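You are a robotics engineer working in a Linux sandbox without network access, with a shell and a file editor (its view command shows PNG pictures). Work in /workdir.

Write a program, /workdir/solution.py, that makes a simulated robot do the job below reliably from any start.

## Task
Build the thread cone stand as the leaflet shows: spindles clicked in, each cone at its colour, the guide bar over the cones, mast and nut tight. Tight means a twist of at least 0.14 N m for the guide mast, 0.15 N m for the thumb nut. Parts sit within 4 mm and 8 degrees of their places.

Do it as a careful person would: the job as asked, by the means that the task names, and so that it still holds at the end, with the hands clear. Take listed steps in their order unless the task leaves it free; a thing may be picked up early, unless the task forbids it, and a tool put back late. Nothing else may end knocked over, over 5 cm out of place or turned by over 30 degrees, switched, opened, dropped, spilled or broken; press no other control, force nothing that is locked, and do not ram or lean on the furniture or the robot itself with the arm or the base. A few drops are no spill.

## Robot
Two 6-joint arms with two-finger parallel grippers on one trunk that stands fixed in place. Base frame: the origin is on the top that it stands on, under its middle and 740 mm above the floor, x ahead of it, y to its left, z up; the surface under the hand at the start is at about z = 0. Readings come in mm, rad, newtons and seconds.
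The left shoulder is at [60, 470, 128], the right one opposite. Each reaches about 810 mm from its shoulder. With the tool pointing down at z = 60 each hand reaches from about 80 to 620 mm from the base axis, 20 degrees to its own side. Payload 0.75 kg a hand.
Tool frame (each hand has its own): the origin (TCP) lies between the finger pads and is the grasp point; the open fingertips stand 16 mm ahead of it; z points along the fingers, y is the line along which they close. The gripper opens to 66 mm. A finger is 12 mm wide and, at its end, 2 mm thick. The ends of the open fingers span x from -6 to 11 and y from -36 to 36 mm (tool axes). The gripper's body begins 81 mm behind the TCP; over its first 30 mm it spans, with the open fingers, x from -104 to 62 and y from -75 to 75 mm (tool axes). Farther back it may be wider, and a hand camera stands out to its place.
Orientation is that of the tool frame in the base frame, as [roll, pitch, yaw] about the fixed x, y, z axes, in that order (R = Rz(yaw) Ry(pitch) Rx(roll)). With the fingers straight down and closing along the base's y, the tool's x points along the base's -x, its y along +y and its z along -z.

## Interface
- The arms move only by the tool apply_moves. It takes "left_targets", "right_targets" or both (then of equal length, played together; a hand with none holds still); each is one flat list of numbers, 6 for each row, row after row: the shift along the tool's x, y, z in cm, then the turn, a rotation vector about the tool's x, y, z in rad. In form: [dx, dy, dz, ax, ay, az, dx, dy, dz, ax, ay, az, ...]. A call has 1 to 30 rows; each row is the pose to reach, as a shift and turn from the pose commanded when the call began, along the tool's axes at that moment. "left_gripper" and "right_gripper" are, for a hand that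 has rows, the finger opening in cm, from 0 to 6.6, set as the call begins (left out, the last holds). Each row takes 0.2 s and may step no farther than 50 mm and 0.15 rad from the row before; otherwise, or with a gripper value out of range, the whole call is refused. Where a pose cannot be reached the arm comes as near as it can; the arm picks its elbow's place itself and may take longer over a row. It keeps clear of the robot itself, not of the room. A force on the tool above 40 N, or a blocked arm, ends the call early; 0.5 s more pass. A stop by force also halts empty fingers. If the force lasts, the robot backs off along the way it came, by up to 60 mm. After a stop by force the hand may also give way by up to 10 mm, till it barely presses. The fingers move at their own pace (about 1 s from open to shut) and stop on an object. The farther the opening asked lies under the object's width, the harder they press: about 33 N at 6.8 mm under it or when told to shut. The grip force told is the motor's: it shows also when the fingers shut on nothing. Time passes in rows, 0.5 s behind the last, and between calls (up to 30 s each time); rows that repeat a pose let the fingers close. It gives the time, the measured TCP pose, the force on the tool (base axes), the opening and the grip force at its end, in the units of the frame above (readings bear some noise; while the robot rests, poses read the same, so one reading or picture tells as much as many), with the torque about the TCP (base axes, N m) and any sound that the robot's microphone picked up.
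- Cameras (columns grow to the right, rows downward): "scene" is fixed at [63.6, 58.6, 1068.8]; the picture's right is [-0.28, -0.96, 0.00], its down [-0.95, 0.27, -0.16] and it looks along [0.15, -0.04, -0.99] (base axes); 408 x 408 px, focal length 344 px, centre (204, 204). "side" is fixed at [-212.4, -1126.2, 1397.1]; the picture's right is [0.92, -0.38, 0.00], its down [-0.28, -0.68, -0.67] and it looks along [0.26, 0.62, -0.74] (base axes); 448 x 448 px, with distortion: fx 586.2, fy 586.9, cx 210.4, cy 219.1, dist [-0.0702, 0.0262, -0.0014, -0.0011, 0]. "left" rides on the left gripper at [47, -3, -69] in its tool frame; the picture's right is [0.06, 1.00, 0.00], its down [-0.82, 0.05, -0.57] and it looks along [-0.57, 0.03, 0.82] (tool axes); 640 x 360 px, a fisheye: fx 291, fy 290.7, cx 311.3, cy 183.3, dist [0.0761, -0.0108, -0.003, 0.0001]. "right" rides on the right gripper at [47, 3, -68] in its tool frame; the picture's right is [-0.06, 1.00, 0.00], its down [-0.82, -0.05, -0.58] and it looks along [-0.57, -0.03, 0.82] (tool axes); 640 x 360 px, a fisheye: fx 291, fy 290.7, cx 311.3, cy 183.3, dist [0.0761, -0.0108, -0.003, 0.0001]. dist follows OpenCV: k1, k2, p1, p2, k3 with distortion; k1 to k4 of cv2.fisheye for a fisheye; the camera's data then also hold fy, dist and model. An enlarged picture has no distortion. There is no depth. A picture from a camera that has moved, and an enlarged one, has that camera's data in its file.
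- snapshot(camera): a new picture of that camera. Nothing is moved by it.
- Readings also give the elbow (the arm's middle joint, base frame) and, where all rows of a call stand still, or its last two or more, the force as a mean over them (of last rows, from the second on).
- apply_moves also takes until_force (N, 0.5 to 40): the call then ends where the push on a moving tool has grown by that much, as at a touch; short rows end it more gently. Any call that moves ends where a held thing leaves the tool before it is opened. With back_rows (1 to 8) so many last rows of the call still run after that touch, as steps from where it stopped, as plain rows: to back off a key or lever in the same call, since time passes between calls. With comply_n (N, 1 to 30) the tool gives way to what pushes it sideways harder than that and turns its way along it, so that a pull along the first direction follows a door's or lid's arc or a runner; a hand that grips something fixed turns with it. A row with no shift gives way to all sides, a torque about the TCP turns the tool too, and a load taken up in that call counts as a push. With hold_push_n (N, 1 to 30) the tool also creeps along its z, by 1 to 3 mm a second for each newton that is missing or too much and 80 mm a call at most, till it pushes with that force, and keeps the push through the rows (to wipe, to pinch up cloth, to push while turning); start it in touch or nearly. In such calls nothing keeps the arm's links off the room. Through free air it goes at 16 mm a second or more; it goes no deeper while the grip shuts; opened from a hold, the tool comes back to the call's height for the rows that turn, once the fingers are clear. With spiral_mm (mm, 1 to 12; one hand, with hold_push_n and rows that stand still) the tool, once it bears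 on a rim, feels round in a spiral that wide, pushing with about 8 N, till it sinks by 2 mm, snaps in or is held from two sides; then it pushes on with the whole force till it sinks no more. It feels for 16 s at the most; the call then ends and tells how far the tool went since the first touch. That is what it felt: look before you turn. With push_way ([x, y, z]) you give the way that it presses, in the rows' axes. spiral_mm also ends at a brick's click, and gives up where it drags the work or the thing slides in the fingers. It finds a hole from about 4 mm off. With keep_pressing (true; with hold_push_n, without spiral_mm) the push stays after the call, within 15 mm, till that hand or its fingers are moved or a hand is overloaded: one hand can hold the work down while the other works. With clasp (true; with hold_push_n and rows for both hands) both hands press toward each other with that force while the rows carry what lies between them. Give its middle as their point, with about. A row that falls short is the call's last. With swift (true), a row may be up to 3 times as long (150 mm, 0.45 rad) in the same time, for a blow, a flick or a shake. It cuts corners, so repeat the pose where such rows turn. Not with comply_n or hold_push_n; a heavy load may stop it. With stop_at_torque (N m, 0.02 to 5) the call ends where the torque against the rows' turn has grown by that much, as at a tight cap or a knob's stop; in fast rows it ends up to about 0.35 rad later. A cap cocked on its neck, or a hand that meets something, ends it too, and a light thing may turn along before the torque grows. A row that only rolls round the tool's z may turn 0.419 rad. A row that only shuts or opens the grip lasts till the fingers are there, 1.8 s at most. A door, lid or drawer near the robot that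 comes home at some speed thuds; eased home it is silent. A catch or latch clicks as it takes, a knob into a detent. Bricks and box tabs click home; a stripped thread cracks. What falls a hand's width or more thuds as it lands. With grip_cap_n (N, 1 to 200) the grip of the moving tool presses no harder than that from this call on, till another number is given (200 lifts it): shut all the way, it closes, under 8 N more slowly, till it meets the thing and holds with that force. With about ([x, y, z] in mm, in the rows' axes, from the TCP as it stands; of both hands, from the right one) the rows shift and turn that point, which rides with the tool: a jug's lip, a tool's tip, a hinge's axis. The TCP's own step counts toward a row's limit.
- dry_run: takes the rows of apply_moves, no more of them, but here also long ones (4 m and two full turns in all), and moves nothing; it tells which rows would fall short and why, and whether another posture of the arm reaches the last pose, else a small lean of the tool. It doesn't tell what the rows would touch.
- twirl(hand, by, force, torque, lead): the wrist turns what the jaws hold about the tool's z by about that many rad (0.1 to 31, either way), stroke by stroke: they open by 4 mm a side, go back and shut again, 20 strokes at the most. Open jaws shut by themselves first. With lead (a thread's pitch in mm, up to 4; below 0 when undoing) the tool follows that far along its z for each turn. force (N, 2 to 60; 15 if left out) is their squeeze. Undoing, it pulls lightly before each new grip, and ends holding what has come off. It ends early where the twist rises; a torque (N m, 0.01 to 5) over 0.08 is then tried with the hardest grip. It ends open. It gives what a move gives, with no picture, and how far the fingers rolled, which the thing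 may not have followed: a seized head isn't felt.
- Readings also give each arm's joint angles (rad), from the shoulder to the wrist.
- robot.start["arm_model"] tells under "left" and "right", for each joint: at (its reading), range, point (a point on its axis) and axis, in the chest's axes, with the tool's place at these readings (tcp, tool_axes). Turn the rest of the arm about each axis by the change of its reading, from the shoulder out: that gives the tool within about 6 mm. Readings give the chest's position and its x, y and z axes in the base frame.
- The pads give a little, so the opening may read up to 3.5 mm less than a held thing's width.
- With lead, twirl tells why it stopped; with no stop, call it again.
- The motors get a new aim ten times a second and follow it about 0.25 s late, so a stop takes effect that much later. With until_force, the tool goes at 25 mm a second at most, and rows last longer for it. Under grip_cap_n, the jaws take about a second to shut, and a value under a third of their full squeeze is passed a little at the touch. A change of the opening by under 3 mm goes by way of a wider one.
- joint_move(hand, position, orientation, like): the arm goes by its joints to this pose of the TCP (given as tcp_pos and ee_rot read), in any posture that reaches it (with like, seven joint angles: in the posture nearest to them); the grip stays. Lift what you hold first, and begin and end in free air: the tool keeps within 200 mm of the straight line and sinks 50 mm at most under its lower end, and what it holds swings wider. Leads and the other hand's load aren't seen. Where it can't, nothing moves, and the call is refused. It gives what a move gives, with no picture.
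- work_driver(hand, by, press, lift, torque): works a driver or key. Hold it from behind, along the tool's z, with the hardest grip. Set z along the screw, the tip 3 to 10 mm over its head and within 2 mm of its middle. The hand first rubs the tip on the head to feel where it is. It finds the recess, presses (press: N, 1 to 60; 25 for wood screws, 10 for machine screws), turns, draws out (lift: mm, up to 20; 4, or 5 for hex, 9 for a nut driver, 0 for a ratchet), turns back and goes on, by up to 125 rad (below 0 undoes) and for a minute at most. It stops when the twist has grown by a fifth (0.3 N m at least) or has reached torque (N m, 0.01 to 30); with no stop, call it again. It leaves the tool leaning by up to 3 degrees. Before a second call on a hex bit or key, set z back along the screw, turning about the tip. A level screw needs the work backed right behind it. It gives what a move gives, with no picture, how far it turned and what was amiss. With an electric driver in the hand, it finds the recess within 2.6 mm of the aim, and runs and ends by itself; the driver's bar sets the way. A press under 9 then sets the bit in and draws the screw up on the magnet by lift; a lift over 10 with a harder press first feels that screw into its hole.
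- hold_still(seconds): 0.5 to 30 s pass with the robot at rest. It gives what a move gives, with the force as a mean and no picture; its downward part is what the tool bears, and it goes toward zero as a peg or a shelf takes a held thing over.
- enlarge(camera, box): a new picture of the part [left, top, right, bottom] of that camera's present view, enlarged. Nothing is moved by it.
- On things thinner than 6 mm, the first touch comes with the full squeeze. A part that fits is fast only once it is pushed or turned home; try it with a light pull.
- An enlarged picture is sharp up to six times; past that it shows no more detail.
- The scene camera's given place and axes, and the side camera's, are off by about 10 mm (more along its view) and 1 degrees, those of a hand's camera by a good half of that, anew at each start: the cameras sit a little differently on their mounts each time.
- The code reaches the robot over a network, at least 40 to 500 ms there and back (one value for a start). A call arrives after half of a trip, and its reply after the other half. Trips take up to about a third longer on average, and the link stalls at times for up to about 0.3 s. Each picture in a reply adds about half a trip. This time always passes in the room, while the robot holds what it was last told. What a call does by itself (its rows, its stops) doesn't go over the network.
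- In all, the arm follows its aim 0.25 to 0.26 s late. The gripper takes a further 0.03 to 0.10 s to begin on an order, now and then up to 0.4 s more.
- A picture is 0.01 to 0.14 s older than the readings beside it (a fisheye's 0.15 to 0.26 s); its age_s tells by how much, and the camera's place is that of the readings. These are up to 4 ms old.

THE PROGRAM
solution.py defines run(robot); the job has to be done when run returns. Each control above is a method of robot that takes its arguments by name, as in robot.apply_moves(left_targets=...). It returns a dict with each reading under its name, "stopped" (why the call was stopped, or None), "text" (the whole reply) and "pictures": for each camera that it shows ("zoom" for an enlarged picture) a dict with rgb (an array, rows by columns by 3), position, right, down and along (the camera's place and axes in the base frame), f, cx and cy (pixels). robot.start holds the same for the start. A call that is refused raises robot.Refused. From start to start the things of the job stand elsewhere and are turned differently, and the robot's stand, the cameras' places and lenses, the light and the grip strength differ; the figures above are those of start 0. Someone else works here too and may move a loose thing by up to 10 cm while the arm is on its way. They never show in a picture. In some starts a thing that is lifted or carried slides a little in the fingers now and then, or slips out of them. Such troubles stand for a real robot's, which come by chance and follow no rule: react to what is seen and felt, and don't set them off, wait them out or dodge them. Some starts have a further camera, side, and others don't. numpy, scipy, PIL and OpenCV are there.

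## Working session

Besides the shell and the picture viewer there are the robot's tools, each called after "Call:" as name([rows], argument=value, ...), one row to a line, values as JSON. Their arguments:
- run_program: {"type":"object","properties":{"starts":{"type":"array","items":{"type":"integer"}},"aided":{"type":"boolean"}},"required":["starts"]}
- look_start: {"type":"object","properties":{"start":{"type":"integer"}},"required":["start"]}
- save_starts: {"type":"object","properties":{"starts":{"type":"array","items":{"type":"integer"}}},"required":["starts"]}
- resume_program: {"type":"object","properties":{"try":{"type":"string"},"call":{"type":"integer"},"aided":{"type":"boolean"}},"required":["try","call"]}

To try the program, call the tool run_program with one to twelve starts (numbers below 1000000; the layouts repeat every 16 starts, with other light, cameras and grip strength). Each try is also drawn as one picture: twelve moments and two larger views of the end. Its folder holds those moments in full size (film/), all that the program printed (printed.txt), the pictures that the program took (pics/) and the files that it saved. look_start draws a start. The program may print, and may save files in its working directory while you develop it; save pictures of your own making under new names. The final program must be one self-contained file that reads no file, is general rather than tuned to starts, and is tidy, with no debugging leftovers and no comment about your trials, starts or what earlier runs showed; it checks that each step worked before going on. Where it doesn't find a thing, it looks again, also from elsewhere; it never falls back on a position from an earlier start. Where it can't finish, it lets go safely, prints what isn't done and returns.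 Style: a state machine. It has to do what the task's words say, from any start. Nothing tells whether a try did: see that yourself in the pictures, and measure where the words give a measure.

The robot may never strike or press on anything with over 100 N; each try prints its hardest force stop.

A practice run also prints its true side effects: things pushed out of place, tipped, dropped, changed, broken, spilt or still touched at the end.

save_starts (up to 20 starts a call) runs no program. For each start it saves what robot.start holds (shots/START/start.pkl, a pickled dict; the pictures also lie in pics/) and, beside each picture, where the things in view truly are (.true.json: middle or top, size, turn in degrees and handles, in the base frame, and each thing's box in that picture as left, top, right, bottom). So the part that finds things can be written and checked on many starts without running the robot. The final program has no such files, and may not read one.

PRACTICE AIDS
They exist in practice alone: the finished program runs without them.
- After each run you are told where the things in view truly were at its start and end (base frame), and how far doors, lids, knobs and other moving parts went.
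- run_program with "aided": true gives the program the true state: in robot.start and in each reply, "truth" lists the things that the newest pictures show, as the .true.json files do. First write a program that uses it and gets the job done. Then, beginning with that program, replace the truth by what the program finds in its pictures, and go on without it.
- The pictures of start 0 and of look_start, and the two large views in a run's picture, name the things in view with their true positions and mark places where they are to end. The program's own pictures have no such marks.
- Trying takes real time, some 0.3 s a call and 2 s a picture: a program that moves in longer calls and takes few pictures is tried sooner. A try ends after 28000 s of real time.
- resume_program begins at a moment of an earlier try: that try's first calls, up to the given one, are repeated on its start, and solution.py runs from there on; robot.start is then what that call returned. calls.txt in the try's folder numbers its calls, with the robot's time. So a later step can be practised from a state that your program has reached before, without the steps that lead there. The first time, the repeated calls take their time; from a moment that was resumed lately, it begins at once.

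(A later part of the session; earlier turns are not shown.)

```bash
cd /workdir; mkdir -p tmp; python3 -c "
import cv2, numpy as np
ims=[cv2.imread(f'shots/{i}/pics/000_scene.png') for i in range(16)]
print([im.shape for im in ims])
ims=[cv2.resize(im,(480,480),interpolation=cv2.INTER_CUBIC) for im in ims]
cv2.imwrite('tmp/sc_a.png',np.vstack([np.hstack(ims[0:4]),np.hstack(ims[4:8])]))
cv2.imwrite('tmp/sc_b.png',np.vstack([np.hstack(ims[8:12]),np.hstack(ims[12:16])]))
im=cv2.imread('shots/0/pics/000_scene.png'); cv2.imwrite('tmp/s0.png',cv2.resize(im,None,fx=3,fy=3,interpolation=cv2.INTER_CUBIC))
im=cv2.imread('shots/0/pics/000_right.png'); cv2.imwrite('tmp/r0.png',cv2.resize(im,None,fx=2,fy=2,interpolation=cv2.INTER_CUBIC))
"
python3 - <<'E'
import json,glob
for i in range(16):
    th={}
    for f in glob.glob(f'/workdir/shots/{i}/pics/*.true.json'):
        for t in json.load(open(f))['things']:
            th[(t['name'],tuple(t.get('centre',t.get('top',[]))))]=t
    print('---',i)
    for k in sorted(th):
        t=th[k]; print('  ',{a:b for a,b in t.items() if a!='box'}.values())
E
```

```text
[(408, 408, 3), (408, 408, 3), (408, 408, 3), (408, 408, 3), (408, 408, 3), (408, 408, 3), (408, 408, 3), (408, 408, 3), (408, 408, 3), (408, 408, 3), (408, 408, 3), (408, 408, 3), (408, 408, 3), (408, 408, 3), (408, 408, 3), (408, 408, 3)]
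--- 0
   dict_values(['cone adapter', [194.0, 151.0, 23.0], [34.0, 34.0, 34.0], -73.0, 25, [-2.0, 47.0]])
   dict_values(['cone adapter', [305.0, 151.0, 26.0], [34.0, 34.0, 34.0], 113.0, 0, [9.0, 43.0]])
   dict_values(['cone adapter', [479.0, 200.0, 26.0], [34.0, 34.0, 34.0], 55.0, 0, [9.0, 43.0]])
   dict_values(['cone adapter', [480.0, 276.0, 26.0], [34.0, 34.0, 34.0], -177.0, 0, [9.0, 43.0]])
   dict_values(['cone stand base', [320.0, -40.0, 23.0], [310.0, 100.0, 27.0], -90.0, 0, [9.0, 36.0]])
   dict_values(['guide mast', [440.0, 150.0, 93.0], [25.0, 25.0, 167.0], -90.0, 0, [9.0, 176.0]])
   dict_values(['overlocker cone', [204.0, -475.0, 41.0], [47.0, 47.0, 82.0], -105.0, 0, [0.0, 82.0]])
   dict_values(['overlocker cone', [229.0, -263.0, 50.0], [47.0, 47.0, 82.0], 46.0, 0, [9.0, 91.0]])
   dict_values(['overlocker cone', [342.0, -282.0, 50.0], [47.0, 47.0, 82.0], -151.0, 0, [9.0, 91.0]])
   dict_values(['overlocker cone', [368.0, -411.0, 50.0], [47.0, 47.0, 82.0], -38.0, 0, [9.0, 91.0]])
   dict_values(['steel spindle', [260.0, 177.0, 53.0], [6.0, 6.0, 80.0], -90.0, 0, [13.0, 93.0]])
   dict_values(['steel spindle', [260.0, 222.0, 53.0], [6.0, 6.0, 80.0], -90.0, 0, [13.0, 93.0]])
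   dict_values(['steel spindle', [260.0, 267.0, 53.0], [6.0, 6.0, 80.0], -90.0, 0, [13.0, 93.0]])
   dict_values(['steel spindle', [260.0, 312.0, 53.0], [6.0, 6.0, 80.0], -90.0, 0, [13.0, 93.0]])
   dict_values(['thread guide bar', [455.0, -50.0, 24.0], [264.0, 20.0, 9.0], -90.0, 0, [19.0, 28.0]])
   dict_values(['thumb nut', [454.0, -215.0, 17.0], [28.0, 28.0, 16.0], 178.0, 0, [9.0, 25.0]])
--- 1
   dict_values(['cone adapter', [94.0, 267.0, 17.0], [34.0, 34.0, 34.0], -29.0, 0, [0.0, 34.0]])
   dict_values(['cone adapter', [142.0, 177.0, 22.0], [34.0, 34.0, 34.0], 160.0, 22, [-2.0, 46.0]])
   dict_values(['cone adapter', [145.0, 99.0, 23.0], [34.0, 34.0, 34.0], 43.0, 29, [-3.0, 50.0]])
   dict_values(['cone adapter', [329.0, 151.0, 26.0], [34.0, 34.0, 34.0], -122.0, 0, [9.0, 43.0]])
   dict_values(['cone stand base', [270.0, -40.0, 23.0], [310.0, 100.0, 27.0], -90.0, 0, [9.0, 36.0]])
   dict_values(['guide mast', [390.0, 150.0, 93.0], [25.0, 25.0, 167.0], -90.0, 0, [9.0, 176.0]])
   dict_values(['overlocker cone', [87.0, -243.0, 20.0], [47.0, 47.0, 82.0], -90.0, 96, [-17.0, 56.0]])
   dict_values(['overlocker cone', [189.0, -406.0, 50.0], [47.0, 47.0, 82.0], -180.0, 0, [9.0, 91.0]])
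   dict_values(['overlocker cone', [300.0, -265.0, 50.0], [47.0, 47.0, 82.0], -90.0, 0, [9.0, 91.0]])
   dict_values(['overlocker cone', [318.0, -405.0, 50.0], [47.0, 47.0, 82.0], -89.0, 0, [9.0, 91.0]])
   dict_values(['steel spindle', [210.0, 177.0, 53.0], [6.0, 6.0, 80.0], -90.0, 0, [13.0, 93.0]])
   dict_values(['steel spindle', [210.0, 222.0, 53.0], [6.0, 6.0, 80.0], -90.0, 0, [13.0, 93.0]])
   dict_values(['steel spindle', [210.0, 267.0, 53.0], [6.0, 6.0, 80.0], -90.0, 0, [13.0, 93.0]])
   dict_values(['steel spindle', [210.0, 312.0, 53.0], [6.0, 6.0, 80.0], -90.0, 0, [13.0, 93.0]])
   dict_values(['thread guide bar', [405.0, -50.0, 24.0], [264.0, 20.0, 9.0], -90.0, 0, [19.0, 28.0]])
   dict_values(['thumb nut', [396.0, -215.0, 17.0], [28.0, 28.0, 16.0], 175.0, 0, [9.0, 25.0]])
--- 2
   dict_values(['cone adapter', [80.0, -35.0, 17.0], [34.0, 34.0, 34.0], 159.0, 0, [0.0, 34.0]])
   dict_values(['cone adapter', [335.0, 208.0, 26.0], [34.0, 34.0, 34.0], 63.0, 0, [9.0, 43.0]])
   dict_values(['cone adapter', [405.0, 300.0, 26.0], [34.0, 34.0, 34.0], -5.0, 0, [9.0, 43.0]])
   dict_values(['cone adapter', [468.0, 258.0, 22.0], [34.0, 34.0, 34.0], -104.0, 23, [-2.0, 46.0]])
   dict_values(['cone stand base', [270.0, -40.0, 23.0], [310.0, 100.0, 27.0], -90.0, 0, [9.0, 36.0]])
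   dict_values(['guide mast', [390.0, 150.0, 93.0], [25.0, 25.0, 167.0], -90.0, 0, [9.0, 176.0]])
   dict_values(['overlocker cone', [181.0, -247.0, 50.0], [47.0, 47.0, 82.0], 28.0, 0, [9.0, 91.0]])
   dict_values(['overlocker cone', [192.0, -336.0, 50.0], [47.0, 47.0, 82.0], 144.0, 0, [9.0, 91.0]])
   dict_values(['overlocker cone', [289.0, -288.0, 50.0], [47.0, 47.0, 82.0], 16.0, 0, [9.0, 91.0]])
   dict_values(['overlocker cone', [334.0, -486.0, 20.0], [47.0, 47.0, 82.0], -9.0, 96, [-17.0, 56.0]])
   dict_values(['steel spindle', [210.0, 177.0, 53.0], [6.0, 6.0, 80.0], -90.0, 0, [13.0, 93.0]])
   dict_values(['steel spindle', [210.0, 222.0, 53.0], [6.0, 6.0, 80.0], -90.0, 0, [13.0, 93.0]])
   dict_values(['steel spindle', [210.0, 267.0, 53.0], [6.0, 6.0, 80.0], -90.0, 0, [13.0, 93.0]])
   dict_values(['steel spindle', [210.0, 312.0, 53.0], [6.0, 6.0, 80.0], -90.0, 0, [13.0, 93.0]])
   dict_values(['thread guide bar', [405.0, -50.0, 24.0], [264.0, 20.0, 9.0], -90.0, 0, [19.0, 28.0]])
   dict_values(['thumb nut', [423.0, -228.0, 17.0], [28.0, 28.0, 16.0], -112.0, 0, [9.0, 25.0]])
--- 3
   dict_values(['cone adapter', [150.0, -15.0, 17.0], [34.0, 34.0, 34.0], 174.0, 0, [0.0, 34.0]])
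   dict_values(['cone adapter', [192.0, 313.0, 22.0], [34.0, 34.0, 34.0], 56.0, 22, [-3.0, 47.0]])
   dict_values(['cone adapter', [324.0, 184.0, 26.0], [34.0, 34.0, 34.0], -84.0, 0, [9.0, 43.0]])
   dict_values(['cone adapter', [464.0, 296.0, 26.0], [34.0, 34.0, 34.0], 12.0, 0, [9.0, 43.0]])
   dict_values(['cone stand base', [320.0, -40.0, 23.0], [310.0, 100.0, 27.0], -90.0, 0, [9.0, 36.0]])
   dict_values(['guide mast', [440.0, 150.0, 93.0], [25.0, 25.0, 167.0], -90.0, 0, [9.0, 176.0]])
   dict_values(['overlocker cone', [131.0, -314.0, 41.0], [47.0, 47.0, 82.0], 27.0, 0, [0.0, 82.0]])
   dict_values(['overlocker cone', [240.0, -243.0, 50.0], [47.0, 47.0, 82.0], -50.0, 0, [9.0, 91.0]])
   dict_values(['overlocker cone', [343.0, -380.0, 50.0], [47.0, 47.0, 82.0], -14.0, 0, [9.0, 91.0]])
   dict_values(['overlocker cone', [376.0, -269.0, 50.0], [47.0, 47.0, 82.0], 69.0, 0, [9.0, 91.0]])
   dict_values(['steel spindle', [260.0, 177.0, 53.0], [6.0, 6.0, 80.0], -90.0, 0, [13.0, 93.0]])
   dict_values(['steel spindle', [260.0, 222.0, 53.0], [6.0, 6.0, 80.0], -90.0, 0, [13.0, 93.0]])
   dict_values(['steel spindle', [260.0, 267.0, 53.0], [6.0, 6.0, 80.0], -90.0, 0, [13.0, 93.0]])
   dict_values(['steel spindle', [260.0, 312.0, 53.0], [6.0, 6.0, 80.0], -90.0, 0, [13.0, 93.0]])
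   dict_values(['thread guide bar', [455.0, -50.0, 24.0], [264.0, 20.0, 9.0], -90.0, 0, [19.0, 28.0]])
   dict_values(['thumb nut', [400.0, -135.0, 17.0], [28.0, 28.0, 16.0], -7.0, 0, [9.0, 25.0]])
--- 4
   dict_values(['cone adapter', [115.0, 344.0, 17.0], [34.0, 34.0, 34.0], -176.0, 0, [0.0, 34.0]])
   dict_values(['cone adapter', [340.0, 389.0, 26.0], [34.0, 34.0, 34.0], 25.0, 0, [9.0, 43.0]])
   dict_values(['cone adapter', [343.0, 454.0, 26.0], [34.0, 34.0, 34.0], 137.0, 0, [9.0, 43.0]])
   dict_values(['cone adapter', [491.0, 309.0, 26.0], [34.0, 34.0, 34.0], -25.0, 0, [9.0, 43.0]])
   dict_values(['cone stand base', [320.0, 60.0, 23.0], [310.0, 100.0, 27.0], -90.0, 0, [9.0, 36.0]])
   dict_values(['guide mast', [440.0, 250.0, 93.0], [25.0, 25.0, 167.0], -90.0, 0, [9.0, 176.0]])
   dict_values(['overlocker cone', [123.0, -311.0, 41.0], [47.0, 47.0, 82.0], -87.0, 0, [0.0, 82.0]])
   dict_values(['overlocker cone', [282.0, -202.0, 50.0], [47.0, 47.0, 82.0], 35.0, 0, [9.0, 91.0]])
   dict_values(['overlocker cone', [350.0, -165.0, 50.0], [47.0, 47.0, 82.0], -90.0, 0, [9.0, 91.0]])
   dict_values(['overlocker cone', [365.0, -244.0, 50.0], [47.0, 47.0, 82.0], -22.0, 0, [9.0, 91.0]])
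   dict_values(['steel spindle', [260.0, 277.0, 53.0], [6.0, 6.0, 80.0], -90.0, 0, [13.0, 93.0]])
   dict_values(['steel spindle', [260.0, 322.0, 53.0], [6.0, 6.0, 80.0], -90.0, 0, [13.0, 93.0]])
   dict_values(['steel spindle', [260.0, 367.0, 53.0], [6.0, 6.0, 80.0], -90.0, 0, [13.0, 93.0]])
   dict_values(['steel spindle', [260.0, 412.0, 53.0], [6.0, 6.0, 80.0], -90.0, 0, [13.0, 93.0]])
   dict_values(['thread guide bar', [455.0, 50.0, 24.0], [264.0, 20.0, 9.0], -90.0, 0, [19.0, 28.0]])
   dict_values(['thumb nut', [475.0, -138.0, 17.0], [28.0, 28.0, 16.0], -176.0, 0, [9.0, 25.0]])
--- 5
   dict_values(['cone adapter', [150.0, 61.0, 17.0], [34.0, 34.0, 34.0], 22.0, 0, [0.0, 34.0]])
   dict_values(['cone adapter', [303.0, 374.0, 22.0], [34.0, 34.0, 34.0], 148.0, 21, [-2.0, 46.0]])
   dict_values(['cone adapter', [305.0, 274.0, 26.0], [34.0, 34.0, 34.0], 42.0, 0, [9.0, 43.0]])
   dict_values(['cone adapter', [325.0, 208.0, 26.0], [34.0, 34.0, 34.0], 48.0, 0, [9.0, 43.0]])
   dict_values(['cone stand base', [320.0, -40.0, 23.0], [310.0, 100.0, 27.0], -90.0, 0, [9.0, 36.0]])
   dict_values(['guide mast', [440.0, 150.0, 93.0], [25.0, 25.0, 167.0], -90.0, 0, [9.0, 176.0]])
   dict_values(['overlocker cone', [124.0, -294.0, 41.0], [47.0, 47.0, 82.0], -29.0, 0, [0.0, 82.0]])
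   dict_values(['overlocker cone', [247.0, -411.0, 50.0], [47.0, 47.0, 82.0], -177.0, 0, [9.0, 91.0]])
   dict_values(['overlocker cone', [316.0, -498.0, 20.0], [47.0, 47.0, 82.0], 179.0, 96, [-12.0, 51.0]])
   dict_values(['overlocker cone', [357.0, -313.0, 50.0], [47.0, 47.0, 82.0], -119.0, 0, [9.0, 91.0]])
   dict_values(['steel spindle', [260.0, 177.0, 53.0], [6.0, 6.0, 80.0], -90.0, 0, [13.0, 93.0]])
   dict_values(['steel spindle', [260.0, 222.0, 53.0], [6.0, 6.0, 80.0], -90.0, 0, [13.0, 93.0]])
   dict_values(['steel spindle', [260.0, 267.0, 53.0], [6.0, 6.0, 80.0], -90.0, 0, [13.0, 93.0]])
   dict_values(['steel spindle', [260.0, 312.0, 53.0], [6.0, 6.0, 80.0], -90.0, 0, [13.0, 93.0]])
   dict_values(['thread guide bar', [455.0, -50.0, 24.0], [264.0, 20.0, 9.0], -90.0, 0, [19.0, 28.0]])
   dict_values(['thumb nut', [430.0, -225.0, 17.0], [28.0, 28.0, 16.0], -90.0, 0, [9.0, 25.0]])
--- 6
   dict_values(['cone adapter', [143.0, 189.0, 22.0], [34.0, 34.0, 34.0], 134.0, 23, [-3.0, 47.0]])
   dict_values(['cone adapter', [145.0, 281.0, 23.0], [34.0, 34.0, 34.0], -157.0, 28, [-2.0, 48.0]])
   dict_values(['cone adapter', [165.0, 79.0, 26.0], [34.0, 34.0, 34.0], -28.0, 0, [9.0, 43.0]])
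   dict_values(['cone adapter', [167.0, 355.0, 17.0], [34.0, 34.0, 34.0], -158.0, 0, [0.0, 34.0]])
   dict_values(['cone stand base', [270.0, -90.0, 23.0], [310.0, 100.0, 27.0], -90.0, 0, [9.0, 36.0]])
   dict_values(['guide mast', [390.0, 100.0, 93.0], [25.0, 25.0, 167.0], -90.0, 0, [9.0, 176.0]])
   dict_values(['overlocker cone', [54.0, -326.0, 41.0], [47.0, 47.0, 82.0], -141.0, 0, [0.0, 82.0]])
   dict_values(['overlocker cone', [208.0, -329.0, 50.0], [47.0, 47.0, 82.0], -175.0, 0, [9.0, 91.0]])
   dict_values(['overlocker cone', [270.0, -458.0, 50.0], [47.0, 47.0, 82.0], 59.0, 0, [9.0, 91.0]])
   dict_values(['overlocker cone', [300.0, -315.0, 50.0], [47.0, 47.0, 82.0], -90.0, 0, [9.0, 91.0]])
   dict_values(['steel spindle', [210.0, 127.0, 53.0], [6.0, 6.0, 80.0], -90.0, 0, [13.0, 93.0]])
   dict_values(['steel spindle', [210.0, 172.0, 53.0], [6.0, 6.0, 80.0], -90.0, 0, [13.0, 93.0]])
   dict_values(['steel spindle', [210.0, 217.0, 53.0], [6.0, 6.0, 80.0], -90.0, 0, [13.0, 93.0]])
   dict_values(['steel spindle', [210.0, 262.0, 53.0], [6.0, 6.0, 80.0], -90.0, 0, [13.0, 93.0]])
   dict_values(['thread guide bar', [405.0, -100.0, 24.0], [264.0, 20.0, 9.0], -90.0, 0, [19.0, 28.0]])
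   dict_values(['thumb nut', [411.0, -264.0, 17.0], [28.0, 28.0, 16.0], -169.0, 0, [9.0, 25.0]])
--- 7
   dict_values(['cone adapter', [130.0, 351.0, 17.0], [34.0, 34.0, 34.0], 77.0, 0, [0.0, 34.0]])
   dict_values(['cone adapter', [142.0, 141.0, 22.0], [34.0, 34.0, 34.0], -36.0, 22, [-3.0, 47.0]])
   dict_values(['cone adapter', [157.0, 82.0, 26.0], [34.0, 34.0, 34.0], 68.0, 0, [9.0, 43.0]])
   dict_values(['cone adapter', [292.0, 320.0, 23.0], [34.0, 34.0, 34.0], 26.0, 29, [-3.0, 49.0]])
   dict_values(['guide mast', [390.0, 100.0, 93.0], [25.0, 25.0, 167.0], -90.0, 0, [9.0, 176.0]])
   dict_values(['overlocker cone', [195.0, -445.0, 50.0], [47.0, 47.0, 82.0], -80.0, 0, [9.0, 91.0]])
   dict_values(['overlocker cone', [215.0, -315.0, 50.0], [47.0, 47.0, 82.0], -90.0, 0, [9.0, 91.0]])
   dict_values(['overlocker cone', [277.0, -422.0, 50.0], [47.0, 47.0, 82.0], -108.0, 0, [9.0, 91.0]])
   dict_values(['overlocker cone', [300.0, -315.0, 50.0], [47.0, 47.0, 82.0], -90.0, 0, [9.0, 91.0]])
   dict_values(['red top', [426.0, 418.0, 32.0], [[543.0, 465.0, 8.0], [470.0, 517.0, 2.0], [326.0, 347.0, 4.0], [375.0, 317.0, 4.0]], 111.0, [[430.0, 339.0, 1.0], [422.0, 411.0, 1.0], [524.0, 467.0, 1.0], [349.0, 363.0, 1.0]], 0.21, [448.0, 502.0, 5.0]])
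   dict_values(['steel spindle', [210.0, 127.0, 53.0], [6.0, 6.0, 80.0], -90.0, 0, [13.0, 93.0]])
   dict_values(['steel spindle', [210.0, 172.0, 53.0], [6.0, 6.0, 80.0], -90.0, 0, [13.0, 93.0]])
   dict_values(['steel spindle', [210.0, 217.0, 53.0], [6.0, 6.0, 80.0], -90.0, 0, [13.0, 93.0]])
   dict_values(['steel spindle', [210.0, 262.0, 53.0], [6.0, 6.0, 80.0], -90.0, 0, [13.0, 93.0]])
   dict_values(['thread guide bar', [405.0, -100.0, 24.0], [264.0, 20.0, 9.0], -90.0, 0, [19.0, 28.0]])
   dict_values(['thumb nut', [434.0, -288.0, 17.0], [28.0, 28.0, 16.0], -177.0, 0, [9.0, 25.0]])
--- 8
   dict_values(['cone adapter', [120.0, 32.0, 17.0], [34.0, 34.0, 34.0], -35.0, 0, [0.0, 34.0]])
   dict_values(['cone adapter', [192.0, 242.0, 22.0], [34.0, 34.0, 34.0], 37.0, 22, [-3.0, 47.0]])
   dict_values(['cone adapter', [322.0, 237.0, 26.0], [34.0, 34.0, 34.0], 7.0, 0, [9.0, 43.0]])
   dict_values(['cone adapter', [456.0, 225.0, 26.0], [34.0, 34.0, 34.0], 64.0, 0, [9.0, 43.0]])
   dict_values(['guide mast', [440.0, 150.0, 93.0], [25.0, 25.0, 167.0], -90.0, 0, [9.0, 176.0]])
   dict_values(['overlocker cone', [240.0, -272.0, 50.0], [47.0, 47.0, 82.0], -136.0, 0, [9.0, 91.0]])
   dict_values(['overlocker cone', [308.0, -424.0, 50.0], [47.0, 47.0, 82.0], -70.0, 0, [9.0, 91.0]])
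   dict_values(['overlocker cone', [350.0, -265.0, 50.0], [47.0, 47.0, 82.0], -90.0, 0, [9.0, 91.0]])
   dict_values(['overlocker cone', [356.0, -339.0, 50.0], [47.0, 47.0, 82.0], -69.0, 0, [9.0, 91.0]])
   dict_values(['red top', [476.0, 468.0, 32.0], [[593.0, 515.0, 8.0], [520.0, 567.0, 2.0], [376.0, 397.0, 4.0], [425.0, 367.0, 4.0]], 111.0, [[480.0, 389.0, 1.0], [472.0, 461.0, 1.0], [574.0, 517.0, 1.0], [399.0, 413.0, 1.0]], 0.21, [498.0, 552.0, 5.0]])
   dict_values(['steel spindle', [260.0, 177.0, 53.0], [6.0, 6.0, 80.0], -90.0, 0, [13.0, 93.0]])
   dict_values(['steel spindle', [260.0, 222.0, 53.0], [6.0, 6.0, 80.0], -90.0, 0, [13.0, 93.0]])
   dict_values(['steel spindle', [260.0, 267.0, 53.0], [6.0, 6.0, 80.0], -90.0, 0, [13.0, 93.0]])
   dict_values(['steel spindle', [260.0, 312.0, 53.0], [6.0, 6.0, 80.0], -90.0, 0, [13.0, 93.0]])
   dict_values(['thread guide bar', [455.0, -50.0, 24.0], [264.0, 20.0, 9.0], -90.0, 0, [19.0, 28.0]])
   dict_values(['thumb nut', [469.0, -238.0, 17.0], [28.0, 28.0, 16.0], 47.0, 0, [9.0, 25.0]])
--- 9
   dict_values(['cone adapter', [191.0, 61.0, 22.0], [34.0, 34.0, 34.0], -162.0, 21, [-2.0, 45.0]])
   dict_values(['cone adapter', [229.0, -127.0, 26.0], [34.0, 34.0, 34.0], -175.0, 0, [9.0, 43.0]])
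   dict_values(['cone adapter', [337.0, 129.0, 26.0], [34.0, 34.0, 34.0], -105.0, 0, [9.0, 43.0]])
   dict_values(['cone adapter', [496.0, 189.0, 26.0], [34.0, 34.0, 34.0], 44.0, 0, [9.0, 43.0]])
   dict_values(['cone stand base', [320.0, -90.0, 23.0], [310.0, 100.0, 27.0], -90.0, 0, [9.0, 36.0]])
   dict_values(['guide mast', [440.0, 100.0, 93.0], [25.0, 25.0, 167.0], -90.0, 0, [9.0, 176.0]])
   dict_values(['overlocker cone', [173.0, -288.0, 41.0], [47.0, 47.0, 82.0], -137.0, 0, [0.0, 82.0]])
   dict_values(['overlocker cone', [270.0, -448.0, 50.0], [47.0, 47.0, 82.0], -103.0, 0, [9.0, 91.0]])
   dict_values(['overlocker cone', [343.0, -289.0, 50.0], [47.0, 47.0, 82.0], 81.0, 0, [9.0, 91.0]])
   dict_values(['overlocker cone', [383.0, -413.0, 50.0], [47.0, 47.0, 82.0], 27.0, 0, [9.0, 91.0]])
   dict_values(['steel spindle', [260.0, 127.0, 53.0], [6.0, 6.0, 80.0], -90.0, 0, [13.0, 93.0]])
   dict_values(['steel spindle', [260.0, 172.0, 53.0], [6.0, 6.0, 80.0], -90.0, 0, [13.0, 93.0]])
   dict_values(['steel spindle', [260.0, 217.0, 53.0], [6.0, 6.0, 80.0], -90.0, 0, [13.0, 93.0]])
   dict_values(['steel spindle', [260.0, 262.0, 53.0], [6.0, 6.0, 80.0], -90.0, 0, [13.0, 93.0]])
   dict_values(['thread guide bar', [455.0, -100.0, 24.0], [264.0, 20.0, 9.0], -90.0, 0, [19.0, 28.0]])
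   dict_values(['thumb nut', [402.0, -177.0, 17.0], [28.0, 28.0, 16.0], -28.0, 0, [9.0, 25.0]])
--- 10
   dict_values(['cone adapter', [161.0, 198.0, 26.0], [34.0, 34.0, 34.0], -61.0, 0, [9.0, 43.0]])
   dict_values(['cone adapter', [161.0, 295.0, 26.0], [34.0, 34.0, 34.0], -136.0, 0, [9.0, 43.0]])
   dict_values(['cone adapter', [316.0, 116.0, 26.0], [34.0, 34.0, 34.0], 86.0, 0, [9.0, 43.0]])
   dict_values(['cone adapter', [360.0, 287.0, 26.0], [34.0, 34.0, 34.0], 116.0, 0, [9.0, 43.0]])
   dict_values(['guide mast', [390.0, 100.0, 93.0], [25.0, 25.0, 167.0], -90.0, 0, [9.0, 176.0]])
   dict_values(['overlocker cone', [178.0, -310.0, 50.0], [47.0, 47.0, 82.0], 171.0, 0, [9.0, 91.0]])
   dict_values(['overlocker cone', [200.0, -441.0, 50.0], [47.0, 47.0, 82.0], -104.0, 0, [9.0, 91.0]])
   dict_values(['overlocker cone', [286.0, -469.0, 50.0], [47.0, 47.0, 82.0], -56.0, 0, [9.0, 91.0]])
   dict_values(['overlocker cone', [315.0, -296.0, 50.0], [47.0, 47.0, 82.0], 149.0, 0, [9.0, 91.0]])
   dict_values(['red top', [426.0, 418.0, 32.0], [[543.0, 465.0, 8.0], [470.0, 517.0, 2.0], [326.0, 347.0, 4.0], [375.0, 317.0, 4.0]], 111.0, [[430.0, 339.0, 1.0], [422.0, 411.0, 1.0], [524.0, 467.0, 1.0], [349.0, 363.0, 1.0]], 0.21, [448.0, 502.0, 5.0]])
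   dict_values(['steel spindle', [210.0, 127.0, 53.0], [6.0, 6.0, 80.0], -90.0, 0, [13.0, 93.0]])
   dict_values(['steel spindle', [210.0, 172.0, 53.0], [6.0, 6.0, 80.0], -90.0, 0, [13.0, 93.0]])
   dict_values(['steel spindle', [210.0, 217.0, 53.0], [6.0, 6.0, 80.0], -90.0, 0, [13.0, 93.0]])
   dict_values(['steel spindle', [210.0, 262.0, 53.0], [6.0, 6.0, 80.0], -90.0, 0, [13.0, 93.0]])
   dict_values(['thread guide bar', [405.0, -100.0, 24.0], [264.0, 20.0, 9.0], -90.0, 0, [19.0, 28.0]])
   dict_values(['thumb nut', [362.0, -233.0, 17.0], [28.0, 28.0, 16.0], -70.0, 0, [9.0, 25.0]])
--- 11
   dict_values(['cone adapter', [99.0, 319.0, 17.0], [34.0, 34.0, 34.0], 137.0, 0, [0.0, 34.0]])
   dict_values(['cone adapter', [162.0, -21.0, 26.0], [34.0, 34.0, 34.0], -19.0, 0, [9.0, 43.0]])
   dict_values(['cone adapter', [162.0, 97.0, 26.0], [34.0, 34.0, 34.0], -62.0, 0, [9.0, 43.0]])
   dict_values(['cone adapter', [410.0, 151.0, 26.0], [34.0, 34.0, 34.0], 117.0, 0, [9.0, 43.0]])
   dict_values(['cone stand base', [270.0, -90.0, 23.0], [310.0, 100.0, 27.0], -90.0, 0, [9.0, 36.0]])
   dict_values(['guide mast', [390.0, 100.0, 93.0], [25.0, 25.0, 167.0], -90.0, 0, [9.0, 176.0]])
   dict_values(['overlocker cone', [173.0, -293.0, 50.0], [47.0, 47.0, 82.0], 25.0, 0, [9.0, 91.0]])
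   dict_values(['overlocker cone', [215.0, -450.0, 50.0], [47.0, 47.0, 82.0], -74.0, 0, [9.0, 91.0]])
   dict_values(['overlocker cone', [309.0, -400.0, 50.0], [47.0, 47.0, 82.0], 169.0, 0, [9.0, 91.0]])
   dict_values(['overlocker cone', [317.0, -285.0, 50.0], [47.0, 47.0, 82.0], -83.0, 0, [9.0, 91.0]])
   dict_values(['steel spindle', [210.0, 127.0, 53.0], [6.0, 6.0, 80.0], -90.0, 0, [13.0, 93.0]])
   dict_values(['steel spindle', [210.0, 172.0, 53.0], [6.0, 6.0, 80.0], -90.0, 0, [13.0, 93.0]])
   dict_values(['steel spindle', [210.0, 217.0, 53.0], [6.0, 6.0, 80.0], -90.0, 0, [13.0, 93.0]])
   dict_values(['steel spindle', [210.0, 262.0, 53.0], [6.0, 6.0, 80.0], -90.0, 0, [13.0, 93.0]])
   dict_values(['thread guide bar', [405.0, -100.0, 24.0], [264.0, 20.0, 9.0], -90.0, 0, [19.0, 28.0]])
   dict_values(['thumb nut', [356.0, -173.0, 17.0], [28.0, 28.0, 16.0], -21.0, 0, [9.0, 25.0]])
--- 12
   dict_values(['cone adapter', [45.0, 314.0, 17.0], [34.0, 34.0, 34.0], -6.0, 0, [0.0, 34.0]])
   dict_values(['cone adapter', [170.0, 271.0, 26.0], [34.0, 34.0, 34.0], -95.0, 0, [9.0, 43.0]])
   dict_values(['cone adapter', [171.0, -71.0, 26.0], [34.0, 34.0, 34.0], 94.0, 0, [9.0, 43.0]])
   dict_values(['cone adapter', [239.0, 306.0, 26.0], [34.0, 34.0, 34.0], -3.0, 0, [9.0, 43.0]])
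   dict_values(['guide mast', [390.0, 100.0, 93.0], [25.0, 25.0, 167.0], -90.0, 0, [9.0, 176.0]])
   dict_values(['overlocker cone', [173.0, -337.0, 50.0], [47.0, 47.0, 82.0], -170.0, 0, [9.0, 91.0]])
   dict_values(['overlocker cone', [202.0, -550.0, 20.0], [47.0, 47.0, 82.0], 5.0, 96, [-17.0, 56.0]])
   dict_values(['overlocker cone', [315.0, -472.0, 50.0], [47.0, 47.0, 82.0], -132.0, 0, [9.0, 91.0]])
   dict_values(['overlocker cone', [334.0, -334.0, 50.0], [47.0, 47.0, 82.0], -32.0, 0, [9.0, 91.0]])
   dict_values(['red top', [426.0, 418.0, 32.0], [[543.0, 465.0, 8.0], [470.0, 517.0, 2.0], [326.0, 347.0, 4.0], [375.0, 317.0, 4.0]], 111.0, [[430.0, 339.0, 1.0], [422.0, 411.0, 1.0], [524.0, 467.0, 1.0], [349.0, 363.0, 1.0]], 0.21, [448.0, 502.0, 5.0]])
   dict_values(['steel spindle', [210.0, 127.0, 53.0], [6.0, 6.0, 80.0], -90.0, 0, [13.0, 93.0]])
   dict_values(['steel spindle', [210.0, 172.0, 53.0], [6.0, 6.0, 80.0], -90.0, 0, [13.0, 93.0]])
   dict_values(['steel spindle', [210.0, 217.0, 53.0], [6.0, 6.0, 80.0], -90.0, 0, [13.0, 93.0]])
   dict_values(['steel spindle', [210.0, 262.0, 53.0], [6.0, 6.0, 80.0], -90.0, 0, [13.0, 93.0]])
   dict_values(['thread guide bar', [405.0, -100.0, 24.0], [264.0, 20.0, 9.0], -90.0, 0, [19.0, 28.0]])
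   dict_values(['thumb nut', [431.0, -262.0, 17.0], [28.0, 28.0, 16.0], 159.0, 0, [9.0, 25.0]])
--- 13
   dict_values(['cone adapter', [159.0, 14.0, 26.0], [34.0, 34.0, 34.0], 159.0, 0, [9.0, 43.0]])
   dict_values(['cone adapter', [258.0, 356.0, 17.0], [34.0, 34.0, 34.0], 23.0, 0, [0.0, 34.0]])
   dict_values(['cone adapter', [389.0, 262.0, 26.0], [34.0, 34.0, 34.0], -157.0, 0, [9.0, 43.0]])
   dict_values(['cone adapter', [447.0, 171.0, 26.0], [34.0, 34.0, 34.0], 54.0, 0, [9.0, 43.0]])
   dict_values(['guide mast', [390.0, 100.0, 93.0], [25.0, 25.0, 167.0], -90.0, 0, [9.0, 176.0]])
   dict_values(['overlocker cone', [191.0, -338.0, 50.0], [47.0, 47.0, 82.0], 151.0, 0, [9.0, 91.0]])
   dict_values(['overlocker cone', [195.0, -457.0, 50.0], [47.0, 47.0, 82.0], -135.0, 0, [9.0, 91.0]])
   dict_values(['overlocker cone', [313.0, -290.0, 50.0], [47.0, 47.0, 82.0], 155.0, 0, [9.0, 91.0]])
   dict_values(['overlocker cone', [327.0, -402.0, 50.0], [47.0, 47.0, 82.0], 116.0, 0, [9.0, 91.0]])
   dict_values(['red top', [426.0, 418.0, 32.0], [[543.0, 465.0, 8.0], [470.0, 517.0, 2.0], [326.0, 347.0, 4.0], [375.0, 317.0, 4.0]], 111.0, [[430.0, 339.0, 1.0], [422.0, 411.0, 1.0], [524.0, 467.0, 1.0], [349.0, 363.0, 1.0]], 0.21, [448.0, 502.0, 5.0]])
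   dict_values(['steel spindle', [210.0, 127.0, 53.0], [6.0, 6.0, 80.0], -90.0, 0, [13.0, 93.0]])
   dict_values(['steel spindle', [210.0, 172.0, 53.0], [6.0, 6.0, 80.0], -90.0, 0, [13.0, 93.0]])
   dict_values(['steel spindle', [210.0, 217.0, 53.0], [6.0, 6.0, 80.0], -90.0, 0, [13.0, 93.0]])
   dict_values(['steel spindle', [210.0, 262.0, 53.0], [6.0, 6.0, 80.0], -90.0, 0, [13.0, 93.0]])
   dict_values(['thread guide bar', [405.0, -100.0, 24.0], [264.0, 20.0, 9.0], -90.0, 0, [19.0, 28.0]])
   dict_values(['thumb nut', [445.0, -245.0, 17.0], [28.0, 28.0, 16.0], 177.0, 0, [9.0, 25.0]])
--- 14
   dict_values(['cone adapter', [188.0, 60.0, 21.0], [34.0, 34.0, 34.0], 36.0, 18, [-2.0, 45.0]])
   dict_values(['cone adapter', [311.0, 191.0, 26.0], [34.0, 34.0, 34.0], -7.0, 0, [9.0, 43.0]])
   dict_values(['cone adapter', [325.0, 342.0, 26.0], [34.0, 34.0, 34.0], 41.0, 0, [9.0, 43.0]])
   dict_values(['cone adapter', [459.0, 240.0, 26.0], [34.0, 34.0, 34.0], 171.0, 0, [9.0, 43.0]])
   dict_values(['cone stand base', [320.0, -40.0, 23.0], [310.0, 100.0, 27.0], -90.0, 0, [9.0, 36.0]])
   dict_values(['guide mast', [440.0, 150.0, 93.0], [25.0, 25.0, 167.0], -90.0, 0, [9.0, 176.0]])
   dict_values(['overlocker cone', [147.0, -307.0, 20.0], [47.0, 47.0, 82.0], 63.0, 96, [-12.0, 51.0]])
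   dict_values(['overlocker cone', [279.0, -280.0, 50.0], [47.0, 47.0, 82.0], -90.0, 0, [9.0, 91.0]])
   dict_values(['overlocker cone', [350.0, -265.0, 50.0], [47.0, 47.0, 82.0], -90.0, 0, [9.0, 91.0]])
   dict_values(['overlocker cone', [377.0, -364.0, 50.0], [47.0, 47.0, 82.0], 149.0, 0, [9.0, 91.0]])
   dict_values(['steel spindle', [260.0, 177.0, 53.0], [6.0, 6.0, 80.0], -90.0, 0, [13.0, 93.0]])
   dict_values(['steel spindle', [260.0, 222.0, 53.0], [6.0, 6.0, 80.0], -90.0, 0, [13.0, 93.0]])
   dict_values(['steel spindle', [260.0, 267.0, 53.0], [6.0, 6.0, 80.0], -90.0, 0, [13.0, 93.0]])
   dict_values(['steel spindle', [260.0, 312.0, 53.0], [6.0, 6.0, 80.0], -90.0, 0, [13.0, 93.0]])
   dict_values(['thread guide bar', [455.0, -50.0, 24.0], [264.0, 20.0, 9.0], -90.0, 0, [19.0, 28.0]])
   dict_values(['thumb nut', [498.0, -164.0, 17.0], [28.0, 28.0, 16.0], 92.0, 0, [9.0, 25.0]])
--- 15
   dict_values(['cone adapter', [120.0, -1.0, 17.0], [34.0, 34.0, 34.0], -103.0, 0, [0.0, 34.0]])
   dict_values(['cone adapter', [192.0, 288.0, 22.0], [34.0, 34.0, 34.0], 99.0, 23, [-1.0, 45.0]])
   dict_values(['cone adapter', [305.0, 176.0, 26.0], [34.0, 34.0, 34.0], 122.0, 0, [9.0, 43.0]])
   dict_values(['cone adapter', [372.0, 286.0, 26.0], [34.0, 34.0, 34.0], 134.0, 0, [9.0, 43.0]])
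   dict_values(['cone stand base', [320.0, -40.0, 23.0], [310.0, 100.0, 27.0], -90.0, 0, [9.0, 36.0]])
   dict_values(['guide mast', [440.0, 150.0, 93.0], [25.0, 25.0, 167.0], -90.0, 0, [9.0, 176.0]])
   dict_values(['overlocker cone', [135.0, -325.0, 20.0], [47.0, 47.0, 82.0], 74.0, 96, [-12.0, 53.0]])
   dict_values(['overlocker cone', [300.0, -353.0, 50.0], [47.0, 47.0, 82.0], -76.0, 0, [9.0, 91.0]])
   dict_values(['overlocker cone', [350.0, -265.0, 50.0], [47.0, 47.0, 82.0], -90.0, 0, [9.0, 91.0]])
   dict_values(['overlocker cone', [373.0, -415.0, 50.0], [47.0, 47.0, 82.0], -75.0, 0, [9.0, 91.0]])
   dict_values(['steel spindle', [260.0, 177.0, 53.0], [6.0, 6.0, 80.0], -90.0, 0, [13.0, 93.0]])
   dict_values(['steel spindle', [260.0, 222.0, 53.0], [6.0, 6.0, 80.0], -90.0, 0, [13.0, 93.0]])
   dict_values(['steel spindle', [260.0, 267.0, 53.0], [6.0, 6.0, 80.0], -90.0, 0, [13.0, 93.0]])
   dict_values(['steel spindle', [260.0, 312.0, 53.0], [6.0, 6.0, 80.0], -90.0, 0, [13.0, 93.0]])
   dict_values(['thread guide bar', [455.0, -50.0, 24.0], [264.0, 20.0, 9.0], -90.0, 0, [19.0, 28.0]])
   dict_values(['thumb nut', [465.0, -224.0, 17.0], [28.0, 28.0, 16.0], 38.0, 0, [9.0, 25.0]])
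```

View /workdir/tmp/sc_a.png

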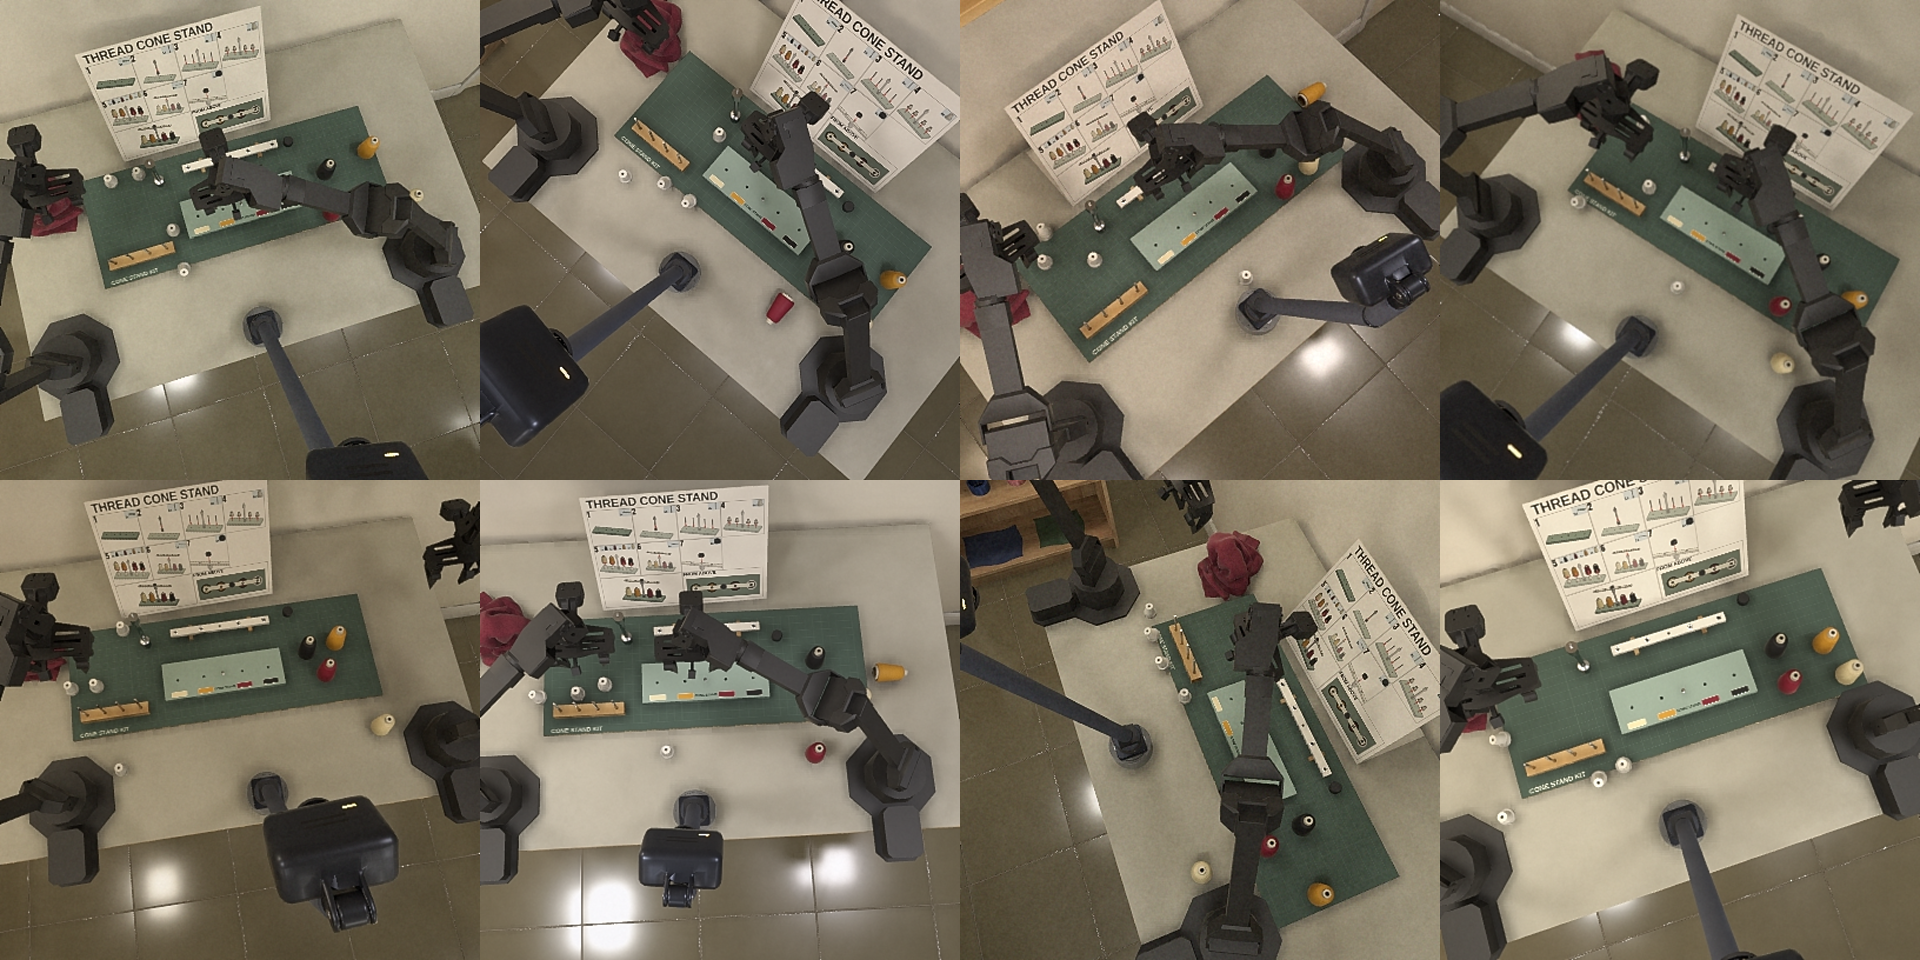

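View /workdir/tmp/sc_b.png

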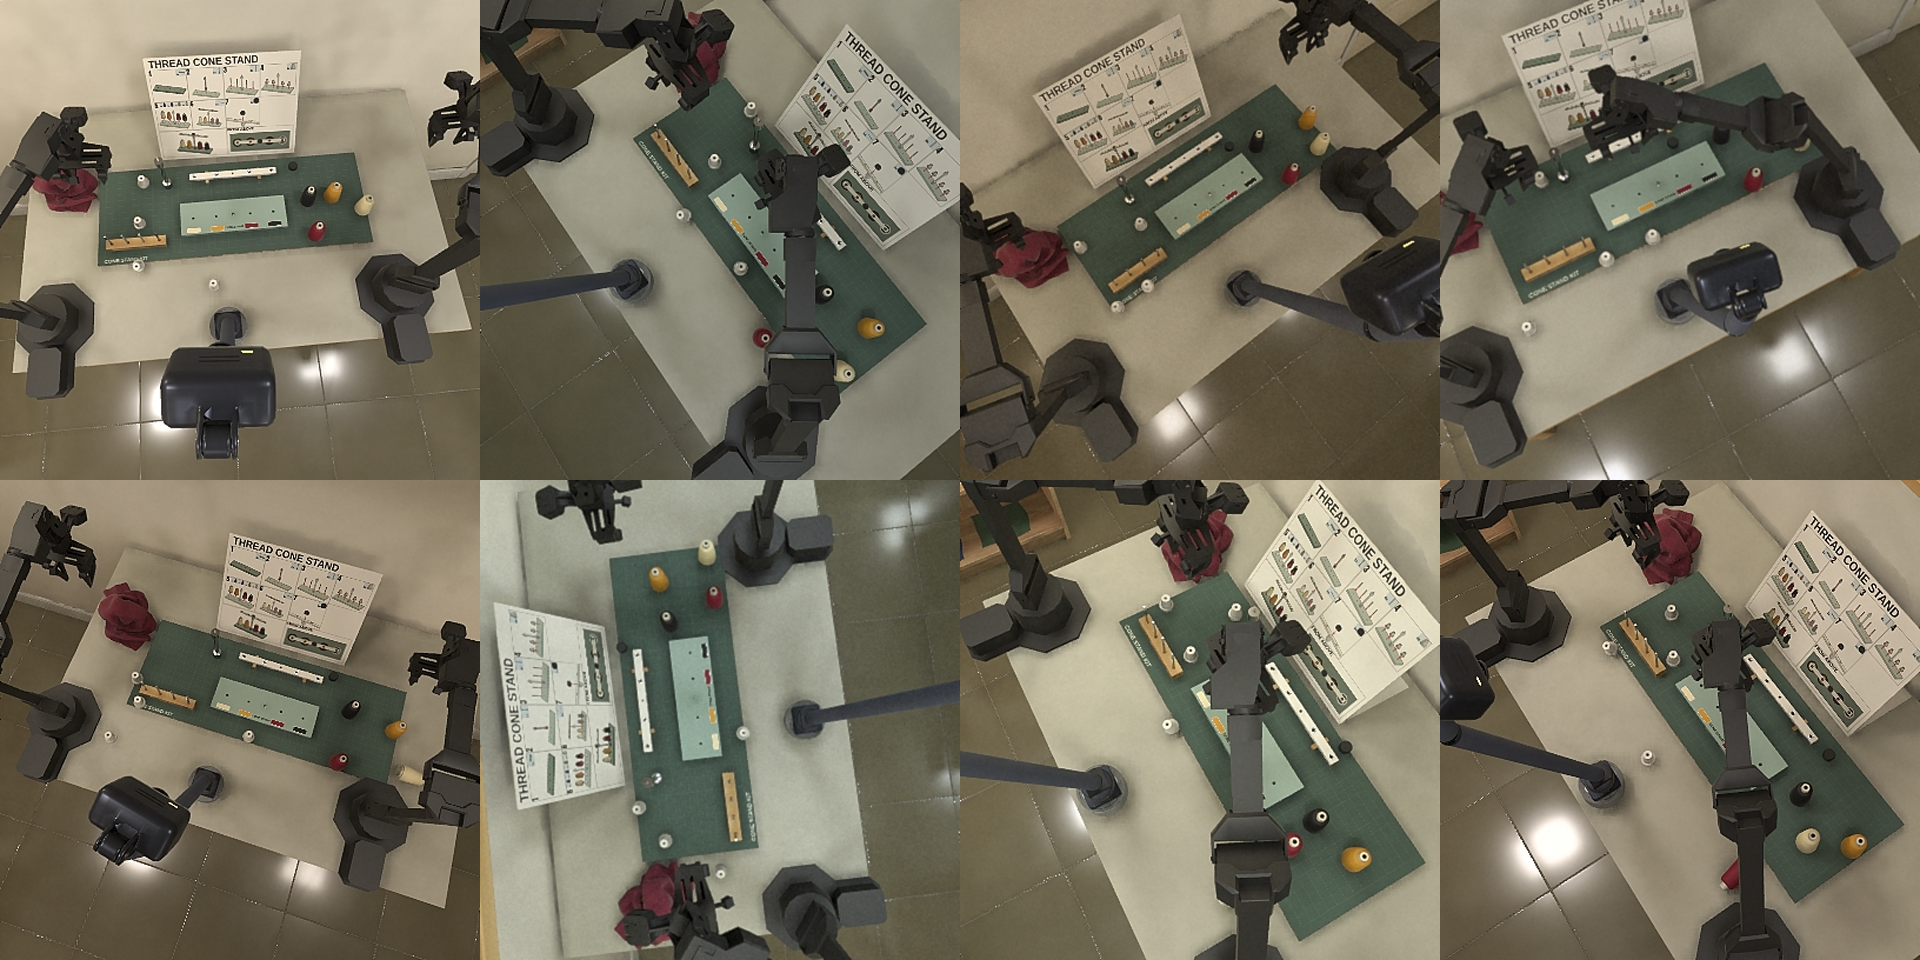

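View /workdir/tmp/r0.png

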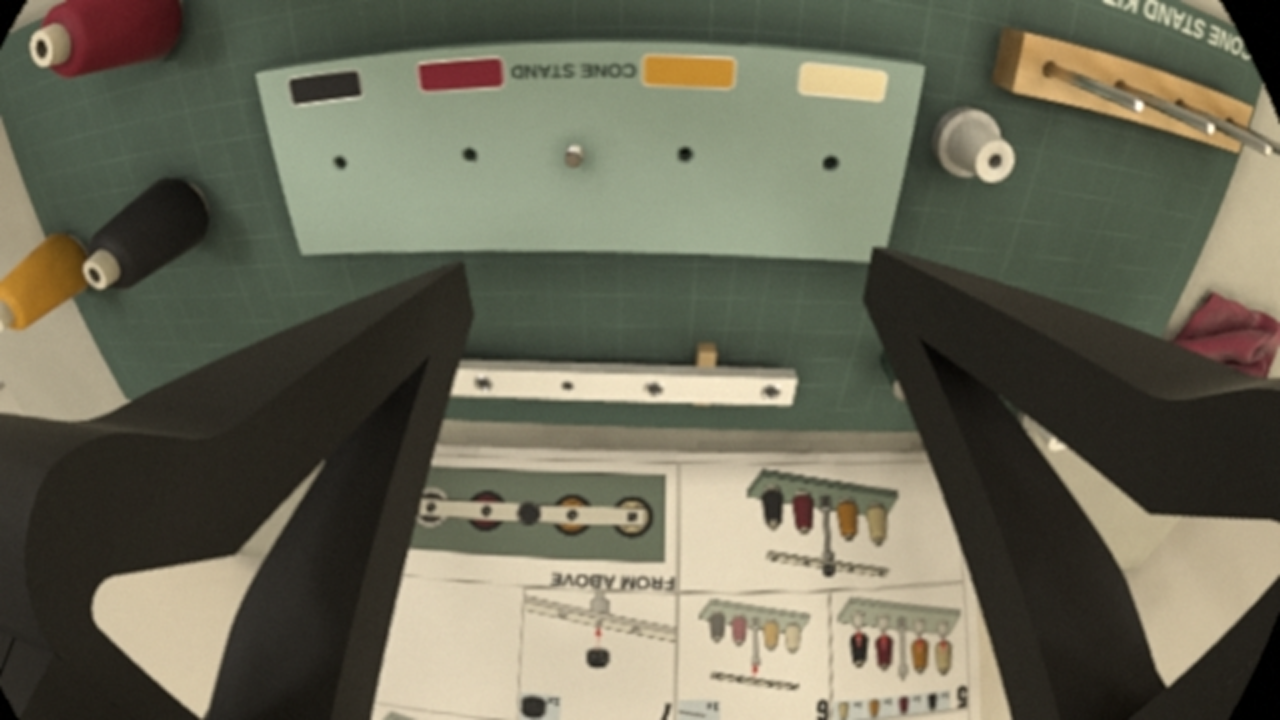

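```bash
cd /workdir; cat > solution.py <<'E'
import numpy as np
def run(robot):
    r = robot.enlarge(camera="scene", box=[120,45,260,140])
    print(r["text"])
    print({k:(v if k!='rgb' else v.shape) for k,v in r["pictures"]["zoom"].items()})
    r = robot.enlarge(camera="scene", box=[120,45,190,115])
    r = robot.enlarge(camera="scene", box=[185,45,255,115])
    r = robot.enlarge(camera="scene", box=[125,75,195,145])
    r = robot.enlarge(camera="scene", box=[185,75,255,145])
    r = robot.enlarge(camera="scene", box=[80,120,190,240])
    r = robot.enlarge(camera="scene", box=[150,130,260,210])
    r = robot.enlarge(camera="left", box=[200,0,440,200])
    print(r["text"])
    print({k:(v if k!='rgb' else v.shape) for k,v in r["pictures"]["zoom"].items()})
    print(dir(robot))
    r = robot.apply_moves(left_targets=[0,0,-1,0,0,0])
    print(r["text"], r.keys(), r["pictures"].keys())
    r = robot.snapshot(camera="left")
    print(r["text"], r.keys(), r["pictures"].keys())
    r = robot.hold_still(seconds=0.5)
    print(r["text"], r.keys(), r["pictures"].keys())
E
```

```text
(no output)
```

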